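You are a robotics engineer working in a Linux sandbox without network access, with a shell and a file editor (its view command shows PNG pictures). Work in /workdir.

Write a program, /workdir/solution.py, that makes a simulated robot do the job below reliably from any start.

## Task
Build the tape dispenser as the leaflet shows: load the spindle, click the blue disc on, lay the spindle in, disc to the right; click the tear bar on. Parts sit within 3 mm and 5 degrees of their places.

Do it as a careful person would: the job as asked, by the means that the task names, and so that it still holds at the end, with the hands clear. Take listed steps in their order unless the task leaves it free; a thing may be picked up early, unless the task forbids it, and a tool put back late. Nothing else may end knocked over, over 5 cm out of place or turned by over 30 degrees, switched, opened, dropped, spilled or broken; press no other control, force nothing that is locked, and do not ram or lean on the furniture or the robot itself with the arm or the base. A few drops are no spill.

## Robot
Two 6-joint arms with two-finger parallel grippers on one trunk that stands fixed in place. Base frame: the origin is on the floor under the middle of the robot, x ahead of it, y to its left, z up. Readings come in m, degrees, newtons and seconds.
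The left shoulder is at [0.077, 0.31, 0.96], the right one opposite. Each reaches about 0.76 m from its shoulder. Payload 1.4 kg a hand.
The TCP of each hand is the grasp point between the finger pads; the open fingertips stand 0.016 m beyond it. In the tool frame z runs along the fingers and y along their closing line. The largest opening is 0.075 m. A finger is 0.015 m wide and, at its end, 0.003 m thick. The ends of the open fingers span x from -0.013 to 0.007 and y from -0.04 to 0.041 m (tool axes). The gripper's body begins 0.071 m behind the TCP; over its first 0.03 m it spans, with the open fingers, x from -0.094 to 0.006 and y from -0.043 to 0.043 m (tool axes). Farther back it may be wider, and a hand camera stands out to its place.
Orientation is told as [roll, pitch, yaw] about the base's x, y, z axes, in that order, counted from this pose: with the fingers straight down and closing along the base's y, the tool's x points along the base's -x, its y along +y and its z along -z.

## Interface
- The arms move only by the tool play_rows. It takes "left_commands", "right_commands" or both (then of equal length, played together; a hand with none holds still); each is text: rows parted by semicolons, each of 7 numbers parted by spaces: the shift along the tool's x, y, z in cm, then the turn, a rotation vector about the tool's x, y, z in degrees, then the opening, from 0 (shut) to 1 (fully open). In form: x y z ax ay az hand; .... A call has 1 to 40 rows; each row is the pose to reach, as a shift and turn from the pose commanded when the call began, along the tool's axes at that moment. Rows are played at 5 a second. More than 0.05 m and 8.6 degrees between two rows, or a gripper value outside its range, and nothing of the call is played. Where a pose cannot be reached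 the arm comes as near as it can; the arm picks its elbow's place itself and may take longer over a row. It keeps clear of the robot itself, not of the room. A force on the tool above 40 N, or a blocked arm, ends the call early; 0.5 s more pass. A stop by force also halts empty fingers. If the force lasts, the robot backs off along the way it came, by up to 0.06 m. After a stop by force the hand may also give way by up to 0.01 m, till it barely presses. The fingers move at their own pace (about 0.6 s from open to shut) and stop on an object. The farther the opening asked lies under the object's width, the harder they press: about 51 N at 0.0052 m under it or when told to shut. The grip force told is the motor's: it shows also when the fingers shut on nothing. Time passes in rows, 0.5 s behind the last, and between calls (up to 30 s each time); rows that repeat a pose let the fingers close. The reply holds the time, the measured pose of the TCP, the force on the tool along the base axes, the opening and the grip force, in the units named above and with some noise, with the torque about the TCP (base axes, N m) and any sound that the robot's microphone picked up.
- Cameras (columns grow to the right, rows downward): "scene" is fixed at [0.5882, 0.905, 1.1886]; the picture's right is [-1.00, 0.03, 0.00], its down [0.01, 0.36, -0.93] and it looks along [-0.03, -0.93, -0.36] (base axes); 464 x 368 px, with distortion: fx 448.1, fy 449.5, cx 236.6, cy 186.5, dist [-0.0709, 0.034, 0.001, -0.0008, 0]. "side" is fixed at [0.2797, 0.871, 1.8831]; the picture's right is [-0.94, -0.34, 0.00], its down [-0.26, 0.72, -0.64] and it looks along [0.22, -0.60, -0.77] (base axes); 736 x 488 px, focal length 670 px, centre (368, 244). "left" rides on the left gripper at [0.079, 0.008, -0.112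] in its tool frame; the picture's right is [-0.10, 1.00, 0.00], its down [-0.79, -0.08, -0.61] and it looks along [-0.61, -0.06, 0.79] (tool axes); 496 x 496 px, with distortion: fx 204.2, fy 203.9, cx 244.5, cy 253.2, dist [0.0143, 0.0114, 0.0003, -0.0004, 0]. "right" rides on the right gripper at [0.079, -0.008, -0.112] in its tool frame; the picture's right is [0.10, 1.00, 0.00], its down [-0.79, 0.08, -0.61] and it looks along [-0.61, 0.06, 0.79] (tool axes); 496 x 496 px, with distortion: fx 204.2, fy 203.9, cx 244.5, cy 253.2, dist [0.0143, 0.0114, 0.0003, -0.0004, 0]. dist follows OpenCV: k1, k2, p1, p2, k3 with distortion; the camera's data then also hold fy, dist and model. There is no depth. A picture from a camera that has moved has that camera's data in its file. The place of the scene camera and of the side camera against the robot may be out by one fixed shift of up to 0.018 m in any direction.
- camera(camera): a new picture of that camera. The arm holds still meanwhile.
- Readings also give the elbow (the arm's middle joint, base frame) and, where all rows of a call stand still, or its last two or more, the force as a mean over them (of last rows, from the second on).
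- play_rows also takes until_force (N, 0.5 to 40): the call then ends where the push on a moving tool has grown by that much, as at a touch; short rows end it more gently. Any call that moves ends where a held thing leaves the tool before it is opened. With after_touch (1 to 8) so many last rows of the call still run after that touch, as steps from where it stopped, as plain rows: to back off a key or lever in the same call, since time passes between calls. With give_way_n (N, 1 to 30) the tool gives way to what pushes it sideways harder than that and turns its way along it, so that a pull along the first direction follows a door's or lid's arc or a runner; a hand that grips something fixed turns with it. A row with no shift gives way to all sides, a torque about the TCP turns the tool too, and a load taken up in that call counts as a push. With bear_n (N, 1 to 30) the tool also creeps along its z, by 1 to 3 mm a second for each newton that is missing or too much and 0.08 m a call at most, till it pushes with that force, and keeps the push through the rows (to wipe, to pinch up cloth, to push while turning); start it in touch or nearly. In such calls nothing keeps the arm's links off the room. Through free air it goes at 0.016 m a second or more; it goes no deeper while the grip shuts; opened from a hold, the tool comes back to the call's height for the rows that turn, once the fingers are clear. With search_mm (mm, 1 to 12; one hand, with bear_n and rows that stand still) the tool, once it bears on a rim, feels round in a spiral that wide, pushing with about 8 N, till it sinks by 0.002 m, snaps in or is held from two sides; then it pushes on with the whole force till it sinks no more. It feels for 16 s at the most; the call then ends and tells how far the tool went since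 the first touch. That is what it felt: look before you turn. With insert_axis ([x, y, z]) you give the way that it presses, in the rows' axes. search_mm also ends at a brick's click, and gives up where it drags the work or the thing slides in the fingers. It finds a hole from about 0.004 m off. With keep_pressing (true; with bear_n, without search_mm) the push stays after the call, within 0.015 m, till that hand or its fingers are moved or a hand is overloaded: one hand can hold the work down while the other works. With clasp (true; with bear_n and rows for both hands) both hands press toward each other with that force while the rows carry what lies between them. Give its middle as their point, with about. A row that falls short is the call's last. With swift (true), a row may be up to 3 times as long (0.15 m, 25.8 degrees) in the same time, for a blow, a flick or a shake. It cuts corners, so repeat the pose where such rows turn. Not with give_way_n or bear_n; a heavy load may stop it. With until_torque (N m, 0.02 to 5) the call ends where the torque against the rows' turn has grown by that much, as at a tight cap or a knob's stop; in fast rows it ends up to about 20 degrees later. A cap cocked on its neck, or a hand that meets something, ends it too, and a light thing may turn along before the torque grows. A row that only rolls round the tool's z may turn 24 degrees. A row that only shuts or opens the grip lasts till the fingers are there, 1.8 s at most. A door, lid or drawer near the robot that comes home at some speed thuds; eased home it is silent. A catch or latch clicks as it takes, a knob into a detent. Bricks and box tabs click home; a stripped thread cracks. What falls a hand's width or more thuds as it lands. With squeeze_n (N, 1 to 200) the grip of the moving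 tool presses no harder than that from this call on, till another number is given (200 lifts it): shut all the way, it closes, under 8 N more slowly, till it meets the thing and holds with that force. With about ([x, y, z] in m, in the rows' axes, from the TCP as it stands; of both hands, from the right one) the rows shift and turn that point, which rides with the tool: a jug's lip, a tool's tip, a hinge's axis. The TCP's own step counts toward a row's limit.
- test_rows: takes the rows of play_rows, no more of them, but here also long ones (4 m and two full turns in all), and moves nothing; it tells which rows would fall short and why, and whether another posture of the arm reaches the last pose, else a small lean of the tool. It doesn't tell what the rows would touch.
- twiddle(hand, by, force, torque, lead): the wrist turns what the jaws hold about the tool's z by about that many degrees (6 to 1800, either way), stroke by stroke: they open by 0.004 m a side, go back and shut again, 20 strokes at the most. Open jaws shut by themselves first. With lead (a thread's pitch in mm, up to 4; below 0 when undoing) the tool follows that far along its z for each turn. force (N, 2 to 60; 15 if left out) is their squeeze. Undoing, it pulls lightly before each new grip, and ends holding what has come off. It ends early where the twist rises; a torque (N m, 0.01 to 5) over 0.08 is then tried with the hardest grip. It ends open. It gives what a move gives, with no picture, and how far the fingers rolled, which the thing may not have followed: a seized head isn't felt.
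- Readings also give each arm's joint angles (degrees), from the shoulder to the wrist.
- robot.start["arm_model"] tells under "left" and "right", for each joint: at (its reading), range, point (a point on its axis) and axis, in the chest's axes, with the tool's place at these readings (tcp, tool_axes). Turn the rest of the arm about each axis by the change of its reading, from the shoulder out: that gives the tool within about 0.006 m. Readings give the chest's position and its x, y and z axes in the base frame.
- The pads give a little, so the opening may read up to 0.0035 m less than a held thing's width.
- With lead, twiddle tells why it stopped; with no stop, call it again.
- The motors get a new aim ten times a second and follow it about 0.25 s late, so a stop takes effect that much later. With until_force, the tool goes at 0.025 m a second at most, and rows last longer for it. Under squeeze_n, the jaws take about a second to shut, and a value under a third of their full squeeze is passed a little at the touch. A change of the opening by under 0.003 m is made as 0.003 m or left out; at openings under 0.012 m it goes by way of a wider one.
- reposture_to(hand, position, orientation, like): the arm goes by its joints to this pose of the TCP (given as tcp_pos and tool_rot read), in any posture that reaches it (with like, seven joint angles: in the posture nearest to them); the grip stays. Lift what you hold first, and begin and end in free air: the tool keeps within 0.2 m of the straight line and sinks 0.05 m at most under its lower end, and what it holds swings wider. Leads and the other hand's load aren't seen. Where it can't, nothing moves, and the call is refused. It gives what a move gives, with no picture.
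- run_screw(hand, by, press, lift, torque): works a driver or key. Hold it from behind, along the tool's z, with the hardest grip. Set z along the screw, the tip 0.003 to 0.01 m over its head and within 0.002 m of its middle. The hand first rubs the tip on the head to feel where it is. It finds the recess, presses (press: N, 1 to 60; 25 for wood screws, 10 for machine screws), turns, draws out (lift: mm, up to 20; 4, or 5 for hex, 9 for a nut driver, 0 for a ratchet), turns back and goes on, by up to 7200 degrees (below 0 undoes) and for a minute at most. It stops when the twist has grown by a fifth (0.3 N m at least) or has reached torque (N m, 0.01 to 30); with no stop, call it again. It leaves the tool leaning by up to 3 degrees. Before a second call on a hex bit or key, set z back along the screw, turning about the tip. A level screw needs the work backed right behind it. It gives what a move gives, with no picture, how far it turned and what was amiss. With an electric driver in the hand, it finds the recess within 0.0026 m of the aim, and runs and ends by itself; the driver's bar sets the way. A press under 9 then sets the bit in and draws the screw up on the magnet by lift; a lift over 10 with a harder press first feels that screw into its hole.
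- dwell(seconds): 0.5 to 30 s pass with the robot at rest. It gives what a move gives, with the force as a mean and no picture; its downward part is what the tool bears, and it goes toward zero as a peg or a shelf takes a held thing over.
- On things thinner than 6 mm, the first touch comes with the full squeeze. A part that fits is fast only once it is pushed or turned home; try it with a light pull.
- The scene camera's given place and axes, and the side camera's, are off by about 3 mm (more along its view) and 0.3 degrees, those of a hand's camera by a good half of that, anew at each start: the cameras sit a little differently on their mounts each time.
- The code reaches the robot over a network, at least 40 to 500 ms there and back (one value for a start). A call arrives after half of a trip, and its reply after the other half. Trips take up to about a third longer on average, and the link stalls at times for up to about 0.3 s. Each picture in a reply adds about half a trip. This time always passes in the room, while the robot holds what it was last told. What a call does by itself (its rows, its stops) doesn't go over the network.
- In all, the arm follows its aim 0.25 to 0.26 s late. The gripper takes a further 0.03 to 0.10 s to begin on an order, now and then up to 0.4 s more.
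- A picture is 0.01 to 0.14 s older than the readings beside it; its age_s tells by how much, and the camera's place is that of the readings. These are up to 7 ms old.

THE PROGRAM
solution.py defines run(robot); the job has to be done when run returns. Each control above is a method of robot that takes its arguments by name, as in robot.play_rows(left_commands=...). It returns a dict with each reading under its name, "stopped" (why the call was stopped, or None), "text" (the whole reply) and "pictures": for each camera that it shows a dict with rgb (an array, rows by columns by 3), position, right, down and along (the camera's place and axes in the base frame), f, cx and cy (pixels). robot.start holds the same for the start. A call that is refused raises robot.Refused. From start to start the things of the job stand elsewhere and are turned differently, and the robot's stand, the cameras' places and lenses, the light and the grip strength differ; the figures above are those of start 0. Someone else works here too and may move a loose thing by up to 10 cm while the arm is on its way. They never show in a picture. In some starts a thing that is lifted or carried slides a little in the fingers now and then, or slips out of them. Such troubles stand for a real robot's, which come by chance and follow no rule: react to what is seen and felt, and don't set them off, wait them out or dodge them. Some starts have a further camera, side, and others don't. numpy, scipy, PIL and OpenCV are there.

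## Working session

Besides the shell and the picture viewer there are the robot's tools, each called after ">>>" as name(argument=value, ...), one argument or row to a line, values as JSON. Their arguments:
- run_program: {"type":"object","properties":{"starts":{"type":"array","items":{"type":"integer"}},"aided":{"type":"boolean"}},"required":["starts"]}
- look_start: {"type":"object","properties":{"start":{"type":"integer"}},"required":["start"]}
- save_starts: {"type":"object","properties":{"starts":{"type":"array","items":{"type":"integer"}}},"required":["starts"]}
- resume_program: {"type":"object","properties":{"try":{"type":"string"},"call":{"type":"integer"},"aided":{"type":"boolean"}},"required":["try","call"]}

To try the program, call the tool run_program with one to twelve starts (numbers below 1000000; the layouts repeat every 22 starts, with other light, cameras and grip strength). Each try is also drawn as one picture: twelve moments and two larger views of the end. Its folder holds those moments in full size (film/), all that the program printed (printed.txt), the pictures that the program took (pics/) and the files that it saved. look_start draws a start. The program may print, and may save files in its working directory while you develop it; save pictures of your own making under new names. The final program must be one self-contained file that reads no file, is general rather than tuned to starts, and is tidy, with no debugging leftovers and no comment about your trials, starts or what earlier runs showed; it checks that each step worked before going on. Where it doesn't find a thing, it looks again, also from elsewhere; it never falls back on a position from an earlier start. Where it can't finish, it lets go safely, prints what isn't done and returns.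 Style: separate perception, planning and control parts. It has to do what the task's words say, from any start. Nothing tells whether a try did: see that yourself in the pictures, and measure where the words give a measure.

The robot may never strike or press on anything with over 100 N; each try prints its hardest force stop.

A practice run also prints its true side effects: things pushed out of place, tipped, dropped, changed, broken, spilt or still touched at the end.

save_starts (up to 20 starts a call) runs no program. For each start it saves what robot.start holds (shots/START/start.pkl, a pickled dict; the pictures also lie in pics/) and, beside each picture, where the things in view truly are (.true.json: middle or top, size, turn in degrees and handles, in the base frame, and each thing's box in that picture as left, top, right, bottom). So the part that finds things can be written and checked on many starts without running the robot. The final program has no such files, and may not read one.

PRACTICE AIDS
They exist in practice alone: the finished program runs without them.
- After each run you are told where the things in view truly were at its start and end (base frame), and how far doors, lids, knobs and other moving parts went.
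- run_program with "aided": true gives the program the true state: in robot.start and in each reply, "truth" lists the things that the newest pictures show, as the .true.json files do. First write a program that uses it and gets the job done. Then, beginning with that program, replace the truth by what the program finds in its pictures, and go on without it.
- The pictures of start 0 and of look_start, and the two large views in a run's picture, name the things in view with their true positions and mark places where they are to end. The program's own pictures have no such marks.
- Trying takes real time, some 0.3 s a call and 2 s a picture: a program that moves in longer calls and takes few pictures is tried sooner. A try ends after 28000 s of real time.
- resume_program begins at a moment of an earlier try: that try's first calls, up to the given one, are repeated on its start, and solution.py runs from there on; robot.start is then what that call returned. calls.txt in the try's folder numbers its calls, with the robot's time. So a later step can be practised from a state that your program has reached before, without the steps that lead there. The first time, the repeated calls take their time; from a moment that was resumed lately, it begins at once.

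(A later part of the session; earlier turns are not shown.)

```bash
cd /workdir; cat src/a_geometry.py src/b_models.py
```

```text
"""Builds the tape dispenser with two arms and their hand cameras.

Geometry    poses, solid shapes, the parts, the hand and the arm
Perception  one filter over all parts and the arms' errors, fed by edges in the pictures
Planning    grips, resting places and collision-free paths
Control     arm moves, picking, fitting, and the job's steps with their checks
"""
from collections import namedtuple
from functools import lru_cache
from itertools import product

import cv2
import numpy as np
from scipy.spatial import ConvexHull
from scipy.spatial.transform import Rotation

# ======================================================================================
# Geometry
# ======================================================================================

MM = 1e-3
DEG = np.pi / 180
X, Y, Z = np.eye(3)
SIDES = ("left", "right")
SIGN = {"left": 1, "right": -1}
DOWN = np.diag([-1.0, 1.0, -1.0])


def unit(v):
    return v / np.linalg.norm(v, axis=-1, keepdims=True)


def rotation(vector):
    return Rotation.from_rotvec(np.reshape(vector, (-1, 3))).as_matrix().reshape(np.shape(vector) + (3,))


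def pose(R=np.eye(3), p=(0, 0, 0)):
    """A 4 x 4 pose, or a stack of them."""
    R, p = np.asarray(R, float), np.asarray(p, float)
    T = np.zeros(np.broadcast_shapes(R.shape[:-2], p.shape[:-1]) + (4, 4))
    T[..., :3, :3], T[..., :3, 3], T[..., 3, 3] = R, p, 1
    return T


def shift(x=0.0, y=0.0, z=0.0):
    return pose(p=np.stack(np.broadcast_arrays(x, y, z), -1))


def turn(axis, degrees):
    return pose(rotation(np.multiply.outer(np.asarray(degrees) * DEG, axis)))


def inverse(T):
    R = np.swapaxes(T[..., :3, :3], -1, -2)
    return pose(R, -(R @ T[..., :3, 3:])[..., 0])


def apply(T, points):
    if np.ndim(points) == 1:
        return T[..., :3, :3] @ points + T[..., :3, 3]
    return points @ np.swapaxes(T[..., :3, :3], -1, -2) + T[..., None, :3, 3]


def twist_of(T):
    """The shift and the rotation vector of a pose."""
    return np.concatenate([T[..., :3, 3], Rotation.from_matrix(T[..., :3, :3]).as_rotvec()], -1)


def pose_of(twist):
    return pose(rotation(twist[..., 3:]), twist[..., :3])


def adjoint(T):
    """Carries a small twist from the frame T into the frame that T is given in."""
    R = T[:3, :3]
    return np.block([[R, np.cross(T[:3, 3], R.T).T], [np.zeros((3, 3)), R]])


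def angle_between(a, b):
    return np.arccos(np.clip(np.sum(unit(a) * unit(b), -1), -1, 1)) / DEG


def frame(first, second, axes):
    """The rotation whose two named axes point along the first direction and as near the second as can be."""
    a, b = axes
    R = np.zeros(np.broadcast_shapes(np.shape(first), np.shape(second)) + (3,))
    R[..., a] = unit(first)
    R[..., b] = unit(second - np.sum(second * R[..., a], -1, keepdims=True) * R[..., a])
    R[..., 3 - a - b] = np.cross(R[..., (4 - a - b) % 3], R[..., (5 - a - b) % 3])
    return R


def tool_pose(position, roll_pitch_yaw):
    return pose(Rotation.from_euler("xyz", roll_pitch_yaw, degrees=True).as_matrix() @ DOWN, position)


class Kinematics:
    """One arm: base turn, shoulder, elbow, wrist pitch, wrist yaw and roll."""

    UPPER, FORE, FORE_OFFSET, WRIST, SHOULDER = 0.264, 0.245, 0.06, 0.074, 0.02
    TOOL = np.array([0.044, 0, 0.1663])
    LINKS = np.array([[0, 0, 0], [SHOULDER, 0, 0], [0, 0, UPPER], [-FORE_OFFSET, 0, FORE], [0, 0, WRIST], [0, 0, 0]])
    AXES = np.array([Z, Y, Y, Y, -X, Z])
    LIMITS = np.array([[-140, 140], [-88, 118], [2, 175], [-88, 88], [-88, 88], [-118, 118]]) * DEG

    def __init__(self, start, side):
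        points = start["arm_model"][side]["point"]
        self.root = np.array([*points[0][:2], points[1][2]]) + start["chest position"]

    def chain(self, q):
        """The tool's pose, and each joint's point and axis, for one set of angles or a stack."""
        q = np.asarray(q)
        R = np.broadcast_to(np.eye(3), q.shape[:-1] + (3, 3))
        p, points, axes = self.root, [], []
        for j, (link, axis) in enumerate(zip(self.LINKS, self.AXES)):
            p = p + R @ link
            points.append(p)
            axes.append(R @ axis)
            R = R @ rotation(np.multiply.outer(q[..., j], axis))
        return pose(R, p + R @ self.TOOL), np.stack(points, -2), np.stack(axes, -2)

    def forward(self, q):
        return self.chain(q)[0]

    def jacobian(self, q, point):
        """How a point that rides with the tool shifts, and how the tool turns, with each joint."""
        _, points, axes = self.chain(q)
        return np.r_[np.cross(axes, point - points).T, axes.T]

    def solve(self, T):
        """The angles for a pose or a stack. Out of reach, the elbow comes out beyond straight."""
        wrist = T[..., :3, 3] - T[..., :3, :3] @ self.TOOL - self.root
        base = np.arctan2(wrist[..., 1], wrist[..., 0])
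        R = rotation(np.multiply.outer(-base, Z)) @ T[..., :3, :3]
        yaw = np.arcsin(np.clip(R[..., 1, 2], -1, 1))
        pitch = np.arctan2(R[..., 0, 2], R[..., 2, 2]) % (2 * np.pi)
        roll = np.arctan2(R[..., 1, 0], R[..., 1, 1])
        out = np.hypot(wrist[..., 0], wrist[..., 1]) - self.SHOULDER - self.WRIST * np.sin(pitch)
        up = wrist[..., 2] - self.WRIST * np.cos(pitch)
        fore, crook = np.hypot(self.FORE, self.FORE_OFFSET), np.arctan2(self.FORE_OFFSET, self.FORE)
        bend = np.arccos(np.clip((out**2 + up**2 - self.UPPER**2 - fore**2) / (2 * self.UPPER * fore), -1, 1))
        shoulder = np.arctan2(out, up) - np.arctan2(fore * np.sin(bend), self.UPPER + fore * np.cos(bend))
        return np.stack([base, shoulder, bend + crook, pitch - shoulder - bend - crook, yaw, roll], -1)

    def margin(self, q):
        """Degrees left to the nearest joint limit or to a stretched elbow."""
        limits = self.LIMITS.copy()
        limits[2, 0] = 30 * DEG
        return np.minimum(q - limits[:, 0], limits[:, 1] - q).min(-1) / DEG


CLOTH, WOOD, GREEN, BLUE, RED, YELLOW, CREAM, BLACK, GREY, STEEL, HAND = range(11)
FAR = 9.0


class Polytope:
    def __init__(self, corners):
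        self.corners = np.array(corners, float) * MM
        planes = np.unique(np.round(ConvexHull(self.corners).equations, 7), axis=0)
        self.normals, self.offsets = planes[:, :3], -planes[:, 3:]

    def span(self, eye, rays):
        """Where each ray enters and leaves."""
        slope = self.normals @ rays.T + 1e-12
        reach = (self.offsets - self.normals @ eye[:, None]) / slope
        return np.where(slope < 0, reach, -FAR).max(0), np.where(slope > 0, reach, FAR).min(0)

    def distance(self, points):
        return (self.normals @ points.T - self.offsets).max(0)


class Cylinder:
    def __init__(self, diameter, low, high, at):
        self.at, self.radius, self.low, self.high = np.array(at) * MM, diameter / 2 * MM, low * MM, high * MM
        self.corners = np.array([[*(self.at - self.radius), self.low], [*(self.at + self.radius), self.high]])

    def span(self, eye, rays):
        offset = eye[:2] - self.at
        a, b = rays[:, 0] ** 2 + rays[:, 1] ** 2 + 1e-12, rays[:, :2] @ offset
        square = b * b - a * (offset @ offset - self.radius**2)
        half = np.sqrt(np.maximum(square, 0))
        caps = (np.array([[self.low], [self.high]]) - eye[2]) / (rays[:, 2] + 1e-12)
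        enter = np.where(square > 0, np.maximum((-b - half) / a, caps.min(0)), FAR)
        return enter, np.minimum((-b + half) / a, caps.max(0))

    def distance(self, points):
        outward = np.hypot(*(points[:, :2] - self.at).T) - self.radius
        return np.maximum(outward, np.maximum(self.low - points[:, 2], points[:, 2] - self.high))


class Shape:
    """Coloured solids with holes, built from sizes in mm. A piece without colour is a hole in the last solid."""

    def __init__(self):
        self.solids, self.lines, self.circles, self.walls = [], [], [], []
        self.low, self.high = np.full(3, FAR), np.full(3, -FAR)

    def add(self, piece, colour):
        if colour is None:
            self.solids[-1][2].append(piece)
        else:
            self.solids.append((piece, colour, []))
            self.low, self.high = np.minimum(self.low, piece.corners.min(0)), np.maximum(self.high, piece.corners.max(0))
        return self

    def prism(self, outline, low, high, colour=None, axis=2, edges=True):
        bottom, top = (np.insert(np.array(outline, float), axis, level, 1) for level in (low, high))
        if edges:
            ends = np.r_[np.roll(bottom, 1, 0), np.roll(top, 1, 0), top]
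            self.lines += list(np.stack([np.r_[bottom, top, bottom], ends], 1) * MM)
        return self.add(Polytope(np.r_[bottom, top]), colour)

    def box(self, x, y, length, width, low, high, colour=None, edges=True):
        outline = [(x + i * length / 2, y + j * width / 2) for i, j in ((-1, -1), (1, -1), (1, 1), (-1, 1))]
        return self.prism(outline, low, high, colour, edges=edges)

    def cylinder(self, diameter, low, high, colour=None, at=(0, 0), rims=(True, True)):
        piece = Cylinder(diameter, low, high, at)
        self.circles += [(*piece.at, z, piece.radius) for z, rim in zip((piece.low, piece.high), rims) if rim]
        if colour is not None and rims[0]:
            self.walls.append(piece)
        return self.add(piece, colour)

    @property
    def middle(self):
        return (self.low + self.high) / 2

    @property
    def radius(self):
        return np.linalg.norm(self.high - self.low) / 2

    def cast(self, eye, rays):
        """The range and the colour at which each ray first meets the shape."""
        ranges, colours = np.full(len(rays), FAR), np.full(len(rays), CLOTH)
        for piece, colour, holes in self.solids:
            enter, leave = piece.span(eye, rays)
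            for hole in holes:
                first, last = hole.span(eye, rays)
                enter = np.where((first <= enter + 1e-6) & (last > enter), last, enter)
            hit = (enter < leave - 1e-6) & (enter > 0) & (enter < ranges)
            ranges[hit], colours[hit] = enter[hit], colour
        return ranges, colours

    def distance(self, points):
        """A lower bound of each point's distance from the shape; negative inside."""
        nearest = np.full(len(points), FAR)
        for piece, _, holes in self.solids:
            gap = piece.distance(points)
            for hole in holes:
                gap = np.maximum(gap, -hole.distance(points))
            nearest = np.minimum(nearest, gap)
        return nearest

    def edges(self, spacing, eye=None):
        """Points along the edges with their directions; given an eye, also along the outlines of round walls."""
        lines = list(self.lines)
        for wall in self.walls if eye is not None else ():
            toward = eye[:2] - wall.at
            spread = np.arccos(min(1, wall.radius / np.linalg.norm(toward)))
            for angle in np.arctan2(toward[1], toward[0]) + np.array([-spread, spread]):
                foot = wall.at + wall.radius * np.array([np.cos(angle), np.sin(angle)])
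                lines.append(np.array([(*foot, wall.low), (*foot, wall.high)]))
        points, directions = [np.zeros((0, 3))], [np.zeros((0, 3))]
        for start, end in lines:
            count = round(np.linalg.norm(end - start) / spacing)
            points.append(start + np.outer((np.arange(count) + 0.5) / max(count, 1), end - start))
            directions.append(np.tile(end - start, (count, 1)))
        for *centre, radius in self.circles:
            angle = np.linspace(0, 2 * np.pi, round(2 * np.pi * radius / spacing), endpoint=False)
            points.append(centre + radius * np.c_[np.cos(angle), np.sin(angle), 0 * angle])
            directions.append(np.c_[-np.sin(angle), np.cos(angle), 0 * angle])
        return np.concatenate(points), unit(np.concatenate(directions))


class Kind:
    """A sort of thing: its shape, the turns that leave it the same, and the ways in which it can lie."""

    def __init__(self, shape, colours, symmetry, tilts=((X, 0),)):
        self.shape, self.colours, self.symmetry = shape, np.atleast_1d(colours), symmetry
        self.round = len(symmetry) > 2
        self.outline = shape.edges(6 * MM)[0]
        self.rests = [turn(axis, degrees) for axis, degrees in tilts]
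        for rest in self.rests:
            rest[2, 3] = -apply(rest, self.outline)[:, 2].min()
            rest[:2, 3] = -(rest[:3, :3] @ shape.middle)[:2]


# The base's x runs from its post to its back, so the dispenser's right is -y.
SLOT_X, SLOT_Y, SLOT_FLOOR, BASE_TOP = 35, 48.5, 8, 30
POST_X, POST_TOP, RIDGE_TOP = -88, 88, 97
BOARD_TOP, HOLDER_X, HOLDER_Y, HOLDER_TOP = 8, 70, 28, 24
SOCKET, SOCKET_TOP, KEY_DEPTH = (-60, -60), 43.7, 9
PLATE_TOP, NOTCH_FLOOR = 93, 70
KEY_FOOT, FLANGE_TOP, DRUM_TOP, BOSS_TOP, SPINDLE_TOP, PIN = 26, 38.5, 99.8, 114, 139, 12
BAR_TOP, BLADE_TOP = 15, 19.5


def base_shape():
    shape = Shape().box(0, 0, 210, 132, 2, BASE_TOP, GREEN)
    for side in (-1, 1):
        shape.box(SLOT_X, side * SLOT_Y, 57.4, 8.8, SLOT_FLOOR, BASE_TOP)
    shape.box(POST_X, 0, 22, 70, BASE_TOP, POST_TOP, GREEN).box(POST_X, 0, 5.6, 57.4, POST_TOP, RIDGE_TOP, GREEN)
    return shape.box(POST_X - 11.1, 0, 0.2, 60, 45, 75.5, STEEL)


def plate_board_shape():
    shape = Shape().box(0, 0, 240, 150, 1.5, BOARD_TOP, WOOD).box(HOLDER_X, 0, 70, 100, BOARD_TOP, HOLDER_TOP, WOOD)
    for side in (-1, 1):
        shape.box(-20 + side * 24.2, 0, 5, 92, BOARD_TOP, 16, WOOD)
    return shape


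def roll_board_shape():
    shape = Shape().box(0, 0, 250, 240, 1.5, BOARD_TOP, WOOD).box(*SOCKET, 49.4, 49.4, BOARD_TOP, SOCKET_TOP, WOOD)
    shape.box(*SOCKET, 25.3, 25.3, SOCKET_TOP - KEY_DEPTH, SOCKET_TOP)
    shape.cylinder(13.5, BOARD_TOP, SOCKET_TOP - KEY_DEPTH, at=SOCKET)
    for x, y in ((-60, 60), (65, 60), (65, -60)):
        for side in (-1, 1):
            shape.box(x + side * 24.2, y, 5, 100, BOARD_TOP, 16, WOOD)
    return shape


def plate_shape():
    def mirrored(half):
        return half + [(-x, z) for x, z in half[::-1]]

    shape = Shape().prism(mirrored([(28, 0), (28, 38), (20.3, PLATE_TOP)]), -4, 4, GREY, axis=1)
    shape.prism(mirrored([(10.5, PLATE_TOP), (6.5, PLATE_TOP - 7)]), -4, 4, axis=1)
    return shape.prism(mirrored([(6.5, PLATE_TOP - 7), (6.5, NOTCH_FLOOR + 3), (3.2, NOTCH_FLOOR)]), -4, 4, axis=1)


def spindle_shape():
    shape = Shape().cylinder(PIN, 0, KEY_FOOT, STEEL).cylinder(28, KEY_FOOT, 35.5, CREAM, rims=(False, False))
    shape.cylinder(90, 35.5, FLANGE_TOP, CREAM).cylinder(73.5, FLANGE_TOP, 96, CREAM, rims=(True, False))
    shape.cylinder(69.6, 96, DRUM_TOP, CREAM, rims=(False, True)).cylinder(17.4, DRUM_TOP, BOSS_TOP, CREAM)
    return shape.cylinder(PIN, BOSS_TOP, SPINDLE_TOP, STEEL)


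def roll_shape(colour):
    shape = Shape().cylinder(97, -12, 12, colour).cylinder(80.5, -12, 12)
    return shape.cylinder(80.5, -12, 12, WOOD, rims=(False, False)).cylinder(76, -12, 12)


def disc_shape():
    shape = Shape().cylinder(90, 0, 4, BLUE).cylinder(19, 0, 4, rims=(False, False))
    return shape.cylinder(42, 4, 14, BLUE).cylinder(19, 0, 14)


def bar_shape():
    shape = Shape().box(0, 0, 18, 70, 0, BAR_TOP, BLACK).box(0, 0, 6.6, 58.4, 0, RIDGE_TOP - POST_TOP)
    return shape.box(0, 0, 1.2, 64, BAR_TOP, BLADE_TOP, STEEL, edges=False)


ONCE, TWICE, ROUND = turn(Z, [0]), turn(Z, [0, 180]), turn(Z, np.arange(0, 360, 15))
RING = np.r_[ROUND, turn(X, 180) @ ROUND]
PLATE = Kind(plate_shape(), GREY, TWICE, ((X, 0), (X, 90)))
KINDS = {
    "base": Kind(base_shape(), GREEN, ONCE),
    "spindle": Kind(spindle_shape(), CREAM, ROUND, ((X, 0), (X, 99))),
    "red roll": Kind(roll_shape(RED), RED, RING, ((X, 0), (X, 90))),
    "yellow roll": Kind(roll_shape(YELLOW), YELLOW, RING, ((X, 0), (X, 90))),
    "disc": Kind(disc_shape(), BLUE, ROUND, ((X, 0), (X, 180))),
    "roll board": Kind(roll_board_shape(), WOOD, ONCE),
    "plate board": Kind(plate_board_shape(), WOOD, ONCE),
    "first plate": PLATE,
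    "second plate": PLATE,
    "spacer": Kind(Shape().cylinder(92, -5, 5, BLACK).cylinder(76, -5, 5), BLACK, RING),
    "tear bar": Kind(bar_shape(), BLACK, TWICE, ((Y, 0), (Y, 90))),
}
FIXTURES, PLATES = ("base", "plate board", "roll board"), ("first plate", "second plate")

# A finger from its tip up, in mm along the tool's z: how thick it is, and the x of its far edge.
FULL_OPENING, FINGER_TIP, FINGER_FRONT = 0.075, 16, 8
FINGER_BACK = np.array([(16, 3), (-10, 6), (-17, 8), (-54, 24)])
FINGER_EDGE = np.array([(16, -6), (2, -13), (-21, -29), (-48, -50), (-63, -62)])
# The two lines that bound an open finger in its own camera's picture (x, y beyond the gripping face, z).
FINGER_OUTLINE = (
    [(10.35, 19.74, -52), (10.1, 15.94, -42), (9.86, 12.01, -32), (9.66, 8.92, -24), (9.49, 6.12, -17),
     (9.31, 4.65, -10), (9.01, 2.85, 2), (8.86, 1.96, 8), (8.72, 0.46, 14)],
    [(-5.5, 0.09, 15), (-8.5, -0.33, 9), (-12, -0.93, 2), (-19.4, -0.85, -8), (-29, -0.49, -21), (-50, 0.21, -48)],
)


def finger_profile(table, z):
    return np.interp(-z, -table[:, 0], table[:, 1])


def hand_shape(opening, side):
    """What the hand hides from the cameras, a little enlarged."""
    shape, half = Shape(), opening / 2 / MM
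    section = [(9, 6, 18), (-9, 6, 18), (9, 27, -52), (-58, 27, -52), (9, 27, -76), (-72, 27, -76)]
    for k in (-1, 1):
        shape.add(Polytope([(x, k * (half + y), z) for x, back, z in section for y in (-2, back)]), HAND)
    shape.box(-15, SIGN[side] * (half - 17), 48, 42, -78, -62, HAND, edges=False)
    return shape.box(-44, 0, 106, 90, -92, -73, HAND, edges=False).box(-44, 0, 64, 64, -200, -92, HAND, edges=False)


def finger_outline():
    """The open fingers' outline, each line drawn so that its normal points away from the finger."""
    shape = Shape()
    for k in (-1, 1):
        for line in FINGER_OUTLINE:
            path = ((np.array(line) + 37.45 * Y) * (1, k, 1))[::-k] * MM
            shape.lines += list(np.stack([path[:-1], path[1:]], 1))
    return shape


@lru_cache
def hand_spheres(opening):
    """The hand as spheres (x, y, z, radius) for clearance checks."""
    half, spheres = opening / 2 / MM, []
    for z in (16, 12, 8, 4, 0, -5, -11, -18, -26, -35, -45, -55, -65):
        far, slack = finger_profile(FINGER_EDGE, z), max(0, -z / 20)
        for x in np.linspace(far, FINGER_FRONT, 2 + int((FINGER_FRONT - far) / (5 - z / 6))):
            spheres += [(x, k * (half + y), z, slack) for k in (-1, 1) for y in (0, finger_profile(FINGER_BACK, z))]
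    spheres += [(x, y, -78, 13) for x in np.linspace(-84, -4, 6) for y in np.linspace(-36, 36, 5)]
    spheres += [(-44, 0, z, 38) for z in (-115, -140, -166)] + [(84, 0, -120, 26), (45, 0, -125, 24), (10, 0, -120, 24)]
    return np.array(spheres) * MM
```

```bash
cd /workdir; cat src/c_filter.py src/d_vision.py
```

```text
# ======================================================================================
# Perception
# ======================================================================================

TABLE_HEIGHT = 0.75


def spread(shift_mm, turn_degrees):
    """Standard deviations of a twist."""
    return np.r_[np.broadcast_to(shift_mm, 3) * MM, np.broadcast_to(turn_degrees, 3) * DEG]


def read_pose(reply, side):
    return tool_pose(reply[side + "_tcp_pos"], reply[side + "_tool_rot"])


def camera_pose(picture):
    axes = np.array([picture["right"], picture["down"], picture["along"]]).T
    return pose(Rotation.from_matrix(axes).as_matrix(), picture["position"])


class Node:
    """A frame that rides on its parent. Its error is a small twist in its own axes."""

    def __init__(self, parent, local, slot):
        self.parent, self.local, self.slot = parent, local, slot

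    def basis(self):
        return np.eye(6)

    def nudge(self, step):
        self.local = self.local @ pose_of(step)


class Joints(Node):
    """The frame at the end of an arm. Its error is an offset in each joint's reading."""

    def __init__(self, parent, kinematics, slot):
        super().__init__(parent, pose(), slot)
        self.kinematics, self.angles, self.offsets = kinematics, np.zeros(6), np.zeros(6)

    def basis(self):
        jacobian = self.kinematics.jacobian(self.angles + self.offsets, self.local[:3, 3])
        return np.kron(np.eye(2), self.local[:3, :3].T) @ jacobian

    def nudge(self, step):
        self.offsets = self.offsets + step
        self.local = self.kinematics.forward(self.angles + self.offsets)


class Scene:
    """Where the things, the hands and their cameras are, with one covariance for all (a Kalman filter)."""

    JOINT_OFFSET, ROOT, MOUNT = 2.5 * DEG, spread(2, 0.3), spread((1.2, 1.2, 2), 0.12)
    SAG, SAG_RANGE = spread(1.5, 0.3), 1.5  # what offsets don't explain, and over how many radians it changes

    def __init__(self, start):
        self.nodes, self.found, self.opening = {}, set(), dict.fromkeys(SIDES, FULL_OPENING)
        self.kinematics = {side: Kinematics(start, side) for side in SIDES}
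        self.mounts = {side: inverse(read_pose(start, side)) @ camera_pose(start["pictures"][side]) for side in SIDES}
        deviations = []

        def add(name, kind, parent, local, deviation):
            self.nodes[name] = kind(parent, local, slice(6 * len(self.nodes), 6 * len(self.nodes) + 6))
            deviations.append(np.broadcast_to(deviation, 6))

        add("table", Node, None, shift(z=TABLE_HEIGHT), spread((0, 0, 3), (0.1, 0.1, 0)))
        for side in SIDES:
            add(side + " root", Node, None, pose(), self.ROOT)
            add(side + " joints", Joints, side + " root", self.kinematics[side], self.JOINT_OFFSET)
            add(side, Node, side + " joints", pose(), self.SAG)
            add(side + " camera", Node, side, self.mounts[side], self.MOUNT)
        for name in KINDS:
            add(name, Node, "table", pose(), 0)
        self.covariance = np.diag(np.concatenate(deviations) ** 2)
        for side in SIDES:
            self.read_arm(side, read_pose(start, side))

    def pose(self, name):
        if name is None:
            return pose()
        return self.pose(self.nodes[name].parent) @ self.nodes[name].local

    def relative(self, name, to):
        return inverse(self.pose(to)) @ self.pose(name)

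    def ancestors(self, name):
        parent = self.nodes[name].parent
        return [] if parent is None else [parent] + self.ancestors(parent)

    def known(self):
        return [name for name in KINDS if name in self.found]

    def riders(self, name):
        """The thing and all that rides on it."""
        return [other for other in self.known() if name in [other] + self.ancestors(other)]

    def sensitivity(self, name, to):
        """How the filter's errors add up to the error of one frame against another, in the first one's axes."""
        rows, own = np.zeros((6, len(self.covariance))), inverse(self.pose(name))
        for sign, end in ((1, name), (-1, to)):
            for link in [end] + self.ancestors(end):
                node = self.nodes[link]
                rows[:, node.slot] += sign * adjoint(own @ self.pose(link)) @ node.basis()
        return rows

    def uncertainty(self, name, to):
        rows = self.sensitivity(name, to)
        return rows @ self.covariance @ rows.T

    def nudge(self, step):
        for node in self.nodes.values():
            node.nudge(step[node.slot])

    def save(self):
        return {name: dict(vars(node)) for name, node in self.nodes.items()}, self.covariance.copy(), set(self.found)

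    def restore(self, saved):
        for name, values in saved[0].items():
            vars(self.nodes[name]).update(values)
        self.covariance, self.found = saved[1].copy(), set(saved[2])

    def read_arm(self, side, reading):
        """Takes the tool's pose as the motors read it."""
        joints, hand, angles = self.nodes[side + " joints"], self.nodes[side], self.kinematics[side].solve(reading)
        keep = np.exp(-np.linalg.norm(angles - joints.angles) / self.SAG_RANGE)
        joints.angles = angles
        joints.nudge(0)
        hand.local = pose_of(keep * twist_of(hand.local))
        self.covariance[hand.slot] *= keep
        self.covariance[:, hand.slot] *= keep
        self.loosen(side, self.SAG * np.sqrt(1 - keep**2))

    def angles_for(self, side, tool):
        """The joint readings at which the hand truly has this pose."""
        end = inverse(self.pose(side + " root")) @ tool @ inverse(self.nodes[side].local)
        return self.kinematics[side].solve(end) - self.nodes[side + " joints"].offsets

    def hand_at(self, side, angles):
        end = self.kinematics[side].forward(angles + self.nodes[side + " joints"].offsets)
        return self.pose(side + " root") @ end @ self.nodes[side].local

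    def loosen(self, name, deviation):
        """The frame may have moved by about that much."""
        slot = self.nodes[name].slot
        self.covariance[slot, slot] += np.diag(deviation**2)

    def put(self, name, parent, local, deviation):
        """Starts a thing's estimate afresh."""
        node = self.nodes[name]
        node.parent, node.local = parent, local
        self.covariance[node.slot] = self.covariance[:, node.slot] = 0
        self.loosen(name, deviation)
        self.found.add(name)

    def attach(self, name, parent):
        """From now on the thing rides on this parent."""
        node, change = self.nodes[name], np.eye(len(self.covariance))
        change[node.slot] = self.sensitivity(name, parent)
        node.local, node.parent = self.relative(name, parent), parent
        self.covariance = change @ self.covariance @ change.T

    def constrain(self, rows, errors, deviations):
        """Takes in measurements: rows times the filter's error equal errors, within deviations."""
        gain = self.covariance @ rows.T
        gain = gain @ np.linalg.inv(rows @ gain + np.diag(np.square(deviations)))
        self.nudge(gain @ errors)
        self.covariance = self.covariance - gain @ rows @ self.covariance


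# Ranges of log(red / green), log(blue / green) and log(green), after balancing the picture on the cloth.
COLOUR_RANGES = {
    CLOTH: ((0.08, 0.33), (0.36, 0.9), (0, 6)),
    WOOD: ((0.125, 0.38), (-0.6, -0.195), (0, 6)),
    GREEN: ((-2, -0.25), (-0.45, 0.12), (0, 6)),
    BLUE: ((-2, -0.08), (0.25, 1.2), (0, 6)),
    RED: ((0.36, 3), (-0.35, 0.3), (0, 6)),
    YELLOW: ((0.0, 0.5), (-4, -0.55), (0, 6)),
    CREAM: ((-0.04, 0.115), (-0.25, -0.02), (4.6, 6)),
    BLACK: ((-0.1, 0.12), (-0.17, 0.22), (0, 4.8)),
    GREY: ((-0.1, 0.1), (-0.12, 0.2), (3.8, 5.5)),
    STEEL: ((-0.1, 0.12), (-0.2, 0.2), (4.2, 6)),
    HAND: ((-0.12, 0.12), (-0.17, 0.17), (0, 5)),
}
RED_SHEEN = (0.14, 0.5), (-0.11, 0.1), (4.9, 6)
CLOTH_RGB = np.array([96, 78, 136], "f4")


def colour_maps(rgb):
    """For each pixel and each colour, how well they agree (0 to 1)."""

    def features(image):
        logs = np.log(np.maximum(image, 0) + 6)
        return logs[..., 0] - logs[..., 1], logs[..., 2] - logs[..., 1], logs[..., 1]

    def agreement(values, ranges):
        depth = np.min([np.minimum(v - low, high - v) for v, (low, high) in zip(values, ranges)], 0)
        return np.clip(depth / 0.04 + 0.5, 0, 1)

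    smooth = cv2.GaussianBlur(rgb, (0, 0), 0.7)
    cloth = agreement(features(smooth), COLOUR_RANGES[CLOTH]) > 0.5
    if cloth.sum() > 2000:
        gain = CLOTH_RGB / np.median(smooth[cloth], 0)
        smooth = smooth * gain / gain[1]
    values = features(smooth)
    maps = np.stack([agreement(values, COLOUR_RANGES[colour]) for colour in range(HAND + 1)], -1).astype("f4")
    maps[..., RED] = np.maximum(maps[..., RED], agreement(values, RED_SHEEN))
    return maps


class View:
    """An undistorted picture of a hand camera. Points and rays are in the camera's axes."""

    def __init__(self, picture, side, scene):
        self.side, self.camera = side, side + " camera"
        self.focal = np.array([picture["f"], picture.get("fy", picture["f"])])
        self.centre = np.array([picture["cx"], picture["cy"]])
        self.size = np.array(picture["rgb"].shape[1::-1])
        matrix = np.r_[np.c_[np.diag(self.focal), self.centre], [Z]]
        maps = cv2.initUndistortRectifyMap(matrix, np.array(picture.get("dist", np.zeros(5)), float), None, matrix,
                                           tuple(self.size), cv2.CV_32FC1)
        self.rgb = cv2.remap(picture["rgb"].astype("f4"), *maps, cv2.INTER_CUBIC, borderMode=cv2.BORDER_REPLICATE)
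        self.colours = colour_maps(self.rgb)
        self.hands = {hand: hand_shape(scene.opening[hand], hand) for hand in SIDES}
        self.beyond = ~self.shows(np.stack(maps, -1), 3)
        self.hidden = self.beyond | self.render([(self.hands[side], scene.relative(side, self.camera))])

    def project(self, points):
        return points[..., :2] / np.maximum(points[..., 2:], 1e-3) * self.focal + self.centre

    def rays(self, pixels):
        return unit(np.c_[(pixels - self.centre) / self.focal, np.ones(len(pixels))])

    def shows(self, pixels, border=0):
        return ((pixels >= border) & (pixels <= self.size - 1 - border)).all(-1)

    def lookup(self, image, pixels):
        column, row = np.moveaxis(np.clip(np.round(pixels), 0, self.size - 1).astype(int), -1, 0)
        return image[row, column]

    def cast(self, bodies, rays):
        """The range, the colour and the body's number where each ray first meets one of the bodies."""
        ranges, colours, owners = np.full(len(rays), FAR), np.full(len(rays), CLOTH), np.full(len(rays), -1)
        for number, (shape, T) in enumerate(bodies):
            middle = T[:3, :3] @ shape.middle + T[:3, 3]
            outside = middle @ middle - shape.radius**2
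            near = np.flatnonzero(rays @ middle > (np.sqrt(outside) if outside > 0 else -FAR))
            if len(near):
                reach, colour = shape.cast(-T[:3, 3] @ T[:3, :3], rays[near] @ T[:3, :3])
                first = reach < ranges[near]
                ranges[near[first]], colours[near[first]], owners[near[first]] = reach[first], colour[first], number
        return ranges, colours, owners

    def render(self, bodies, step=3):
        """A mask of the pixels that the bodies cover."""
        rows, columns = np.mgrid[1:self.size[1]:step, 1:self.size[0]:step]
        covered = self.cast(bodies, self.rays(np.c_[columns.ravel(), rows.ravel()]))[2] >= 0
        mask = np.kron(covered.reshape(rows.shape), np.ones((step, step), bool))
        return np.pad(mask, (0, step), "edge")[:self.size[1], :self.size[0]]


class Edges:
    """Points on the edges of one frame's shape, with the places in the picture that may belong to each."""

    def __init__(self, name, points, pixels, normals, behind, ahead, outward):
        self.name, self.points, self.pixels, self.normals = name, points, pixels, normals
        self.behind, self.ahead, self.outward = behind, ahead, outward
        self.places = self.merits = self.width = None

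    def keep(self, chosen):
        fields = self.points, self.pixels, self.normals, self.behind, self.ahead, self.outward
        return Edges(self.name, *(field[chosen] for field in fields))

    def search(self, view, reach, avoid):
        """Looks along each normal for steps in the picture, best with the expected colours on either side."""
        steps = np.arange(-reach - 3, reach + 3.01, 0.5)
        grid = (self.pixels[:, None] + steps[:, None] * self.normals[:, None]).astype("f4")
        along = (self.normals[:, None, ::-1] * (1, -1)).astype("f4")
        profile = sum(cv2.remap(view.rgb, grid + k * along, None, cv2.INTER_CUBIC, borderMode=cv2.BORDER_REPLICATE)
                      for k in (-1, 0, 1)) / 3
        slope, expected, peak = np.zeros((3,) + profile.shape[:2])
        slope[:, 2:-2] = np.linalg.norm(profile[:, 4:] + profile[:, 3:-1] - profile[:, 1:-3] - profile[:, :-4], axis=2) / 3
        colours, each = view.lookup(view.colours, grid), np.arange(len(grid))
        behind, ahead = colours[each, :, self.behind], colours[each, :, self.ahead]
        change = np.maximum(behind[:, :-8] - behind[:, 8:], 0) + np.maximum(ahead[:, 8:] - ahead[:, :-8], 0)
        crease = np.maximum(behind[:, :-8], behind[:, 8:]) / 2
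        expected[:, 4:-4] = np.where((self.behind != self.ahead)[:, None], change**2 / 4, crease) + 0.02
        peak[:, 6:-6] = (slope[:, 6:-6] >= slope[:, 5:-7]) & (slope[:, 6:-6] > slope[:, 7:-5])
        merit = peak * expected * slope**2 / (slope**2 + 64) * ~view.lookup(avoid, grid)
        best = np.clip(np.argsort(-merit, 1)[:, :4], 1, len(steps) - 2)
        before, at, after = (slope[each[:, None], best + k] for k in (-1, 0, 1))
        fraction = np.clip(0.5 * (before - after) / np.minimum(before - 2 * at + after, -1e-6), -0.5, 0.5)
        self.places = steps[best] + fraction / 2 + np.sum(self.normals * self.pixels, 1)[:, None]
        self.merits = merit[each[:, None], best]
        return self

    def pull(self, pixels, width):
        """How far each point is drawn along its normal, and how surely (0 to 1)."""
        gaps = self.places - np.sum(self.normals * pixels, 1)[:, None]
        weights = self.merits * np.exp(-0.5 * (gaps / width) ** 2)
        total = weights.sum(1)
        return (weights * gaps).sum(1) / (total + 1e-12), total / (total + 0.1)


class Fit:
    """Fits the scene to the edges in one picture. The filter's covariance changes only at commit."""

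    STAGES = ((30, (14, 10, 7, 5)), (10, (5, 3.5, 2.5, 1.8)), (3, (1.4, 1.0, 0.7, 0.7)))
    FINGERS = finger_outline()

    def __init__(self, scene, view):
        self.scene, self.view, self.matched = scene, view, {}
        self.moved = np.zeros(len(scene.covariance))
        self.information = np.zeros_like(scene.covariance)

    def save(self):
        return self.scene.save(), self.moved.copy(), dict(self.matched)

    def restore(self, saved):
        self.scene.restore(saved[0])
        self.moved, self.matched = saved[1].copy(), dict(saved[2])

    def put(self, name, parent, local, deviation):
        self.scene.put(name, parent, local, deviation)
        self.moved[self.scene.nodes[name].slot] = 0

    def bodies(self):
        scene, view = self.scene, self.view
        shapes = {name: KINDS[name].shape for name in scene.known()} | view.hands
        return {name: (shape, scene.relative(name, view.camera)) for name, shape in shapes.items()}

    def in_picture(self, shape, T, spacing):
        """A shape's edge points within the picture: in its own axes, as pixels, their normals and ranges."""
        eye = -T[:3, 3] @ T[:3, :3]
        points, directions = shape.edges(spacing * np.linalg.norm(eye - shape.middle) / self.view.focal[0], eye)
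        seen = apply(T, points)
        pixels = self.view.project(seen)
        along = self.view.project(apply(T, points + 1e-4 * directions)) - pixels + 1e-12
        good = (seen[:, 2] > 0.03) & self.view.shows(pixels, 4) & ~self.view.lookup(self.view.beyond, pixels)
        return points[good], pixels[good], unit(along[good, ::-1] * (1, -1)), np.linalg.norm(seen[good], axis=1)

    def edges(self, name, bodies, creases):
        """The thing's edges that should be in sight."""
        points, pixels, normals, ranges = self.in_picture(*bodies[name], 3)
        beside = pixels + np.multiply.outer((-0.02, 0.02, -1.5, 1.5, -3.5, 3.5), normals)
        hits = self.view.cast(list(bodies.values()), self.view.rays(beside.reshape(-1, 2)))
        reach, colours, owners = (field.reshape(6, -1) for field in hits)
        seen = (reach[:2].max(0) > ranges - 0.4 * MM) & (np.abs(reach[:2] - ranges).min(0) < MM)
        own = owners == list(bodies).index(name)
        plain = (colours[2:] == colours[2]).all(0)
        useful = (colours[2:4] != HAND).all(0) & ((colours[2] != colours[3]) | (plain & creases))
        edges = Edges(name, points, pixels, normals, colours[2], colours[3], 1.0 * own[2] - own[3])
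        return edges.keep(seen & useful)

    def finger_edges(self):
        points, directions = self.FINGERS.edges(2 * MM)
        T = self.scene.relative(self.view.side, self.view.camera)
        pixels = self.view.project(apply(T, points))
        normals = unit((self.view.project(apply(T, points + 1e-4 * directions)) - pixels)[:, ::-1] * (1, -1))
        ahead = self.view.lookup(self.view.colours, pixels + 6 * normals).argmax(1)
        edges = Edges(self.view.side, points, pixels, normals, np.full(len(points), HAND), ahead, np.ones(len(points)))
        return edges.keep(ahead <= CREAM)

    def equations(self, edges):
        """What the edges say on the twist of their frame against the camera."""
        T = self.scene.relative(edges.name, self.view.camera)
        seen = apply(T, edges.points)
        gaps, sureness = edges.pull(self.view.project(seen), edges.width)
        scaled = edges.normals * self.view.focal / seen[:, 2:]
        slope = np.c_[scaled, -np.sum(scaled * seen[:, :2], 1) / seen[:, 2]] @ T[:3, :3]
        rows = np.c_[slope, np.cross(edges.points, slope), edges.outward]
        weights = sureness / (edges.width**2 * (1 + sureness.sum() / 100))
        matrix, vector = rows.T @ (rows * weights[:, None]), rows.T @ (weights * gaps)
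        # An outline may look wider or narrower all round by a fraction of a pixel.
        share = matrix[:6, 6] / (matrix[6, 6] + 0.3**-2)
        return matrix[:6, :6] - np.outer(share, matrix[6, :6]), vector[:6] - share * vector[6]

    def solve(self, active, widths):
        scene = self.scene
        rows = {name: scene.sensitivity(name, self.view.camera) for name in self.matched}
        for width in widths:
            for edges in active:
                edges.width = width
            self.information, pull = np.zeros_like(scene.covariance), np.zeros_like(self.moved)
            for name, edges in self.matched.items():
                matrix, vector = self.equations(edges)
                self.information += rows[name].T @ matrix @ rows[name]
                pull += rows[name].T @ vector
            moved = np.linalg.solve(np.eye(len(pull)) + scene.covariance @ self.information,
                                    scene.covariance @ (pull + self.information @ self.moved))
            scene.nudge(moved - self.moved)
            self.moved = moved

    def run(self, names, first_stage=1, fingers=False):
        """Draws these things onto their edges, from coarse to fine. What was matched before keeps its say."""
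        view = self.view
        for reach, widths in self.STAGES[first_stage:]:
            bodies = self.bodies()
            active = [self.edges(name, bodies, creases=reach < 5) for name in names]
            active = [edges.search(view, reach, view.hidden) for edges in active if len(edges.points) > 5]
            if fingers and len((edges := self.finger_edges()).points) > 20:
                active.append(edges.search(view, min(reach, 10), view.beyond))
            self.drop(names)
            self.matched |= {edges.name: edges for edges in active}
            self.solve(active, widths)

    def drop(self, names):
        self.matched = {name: edges for name, edges in self.matched.items() if name not in names}

    def support(self, names, creases=False):
        """For each edge point of these things that should be in sight, how surely it is there."""
        bodies, sure = self.bodies(), [np.zeros(0)]
        for edges in (self.edges(name, bodies, creases) for name in names):
            if len(edges.points):
                sureness = edges.search(self.view, 3, self.view.hidden).pull(edges.pixels, 0.8)[1]
                inward = -np.where(edges.outward < 0, -1, 1)[:, None] * edges.normals
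                own, each = np.where(edges.outward < 0, edges.ahead, edges.behind), np.arange(len(sureness))
                colour = [self.view.lookup(self.view.colours, edges.pixels + k * inward)[each, own] for k in (1, 2, 3)]
                sure.append(sureness * (0.3 + 0.7 * np.max(colour, 0)))
        return np.concatenate(sure)

    def commit(self):
        covariance = self.scene.covariance
        covariance = np.linalg.solve(np.eye(len(covariance)) + covariance @ self.information, covariance)
        self.scene.covariance = (covariance + covariance.T) / 2
```

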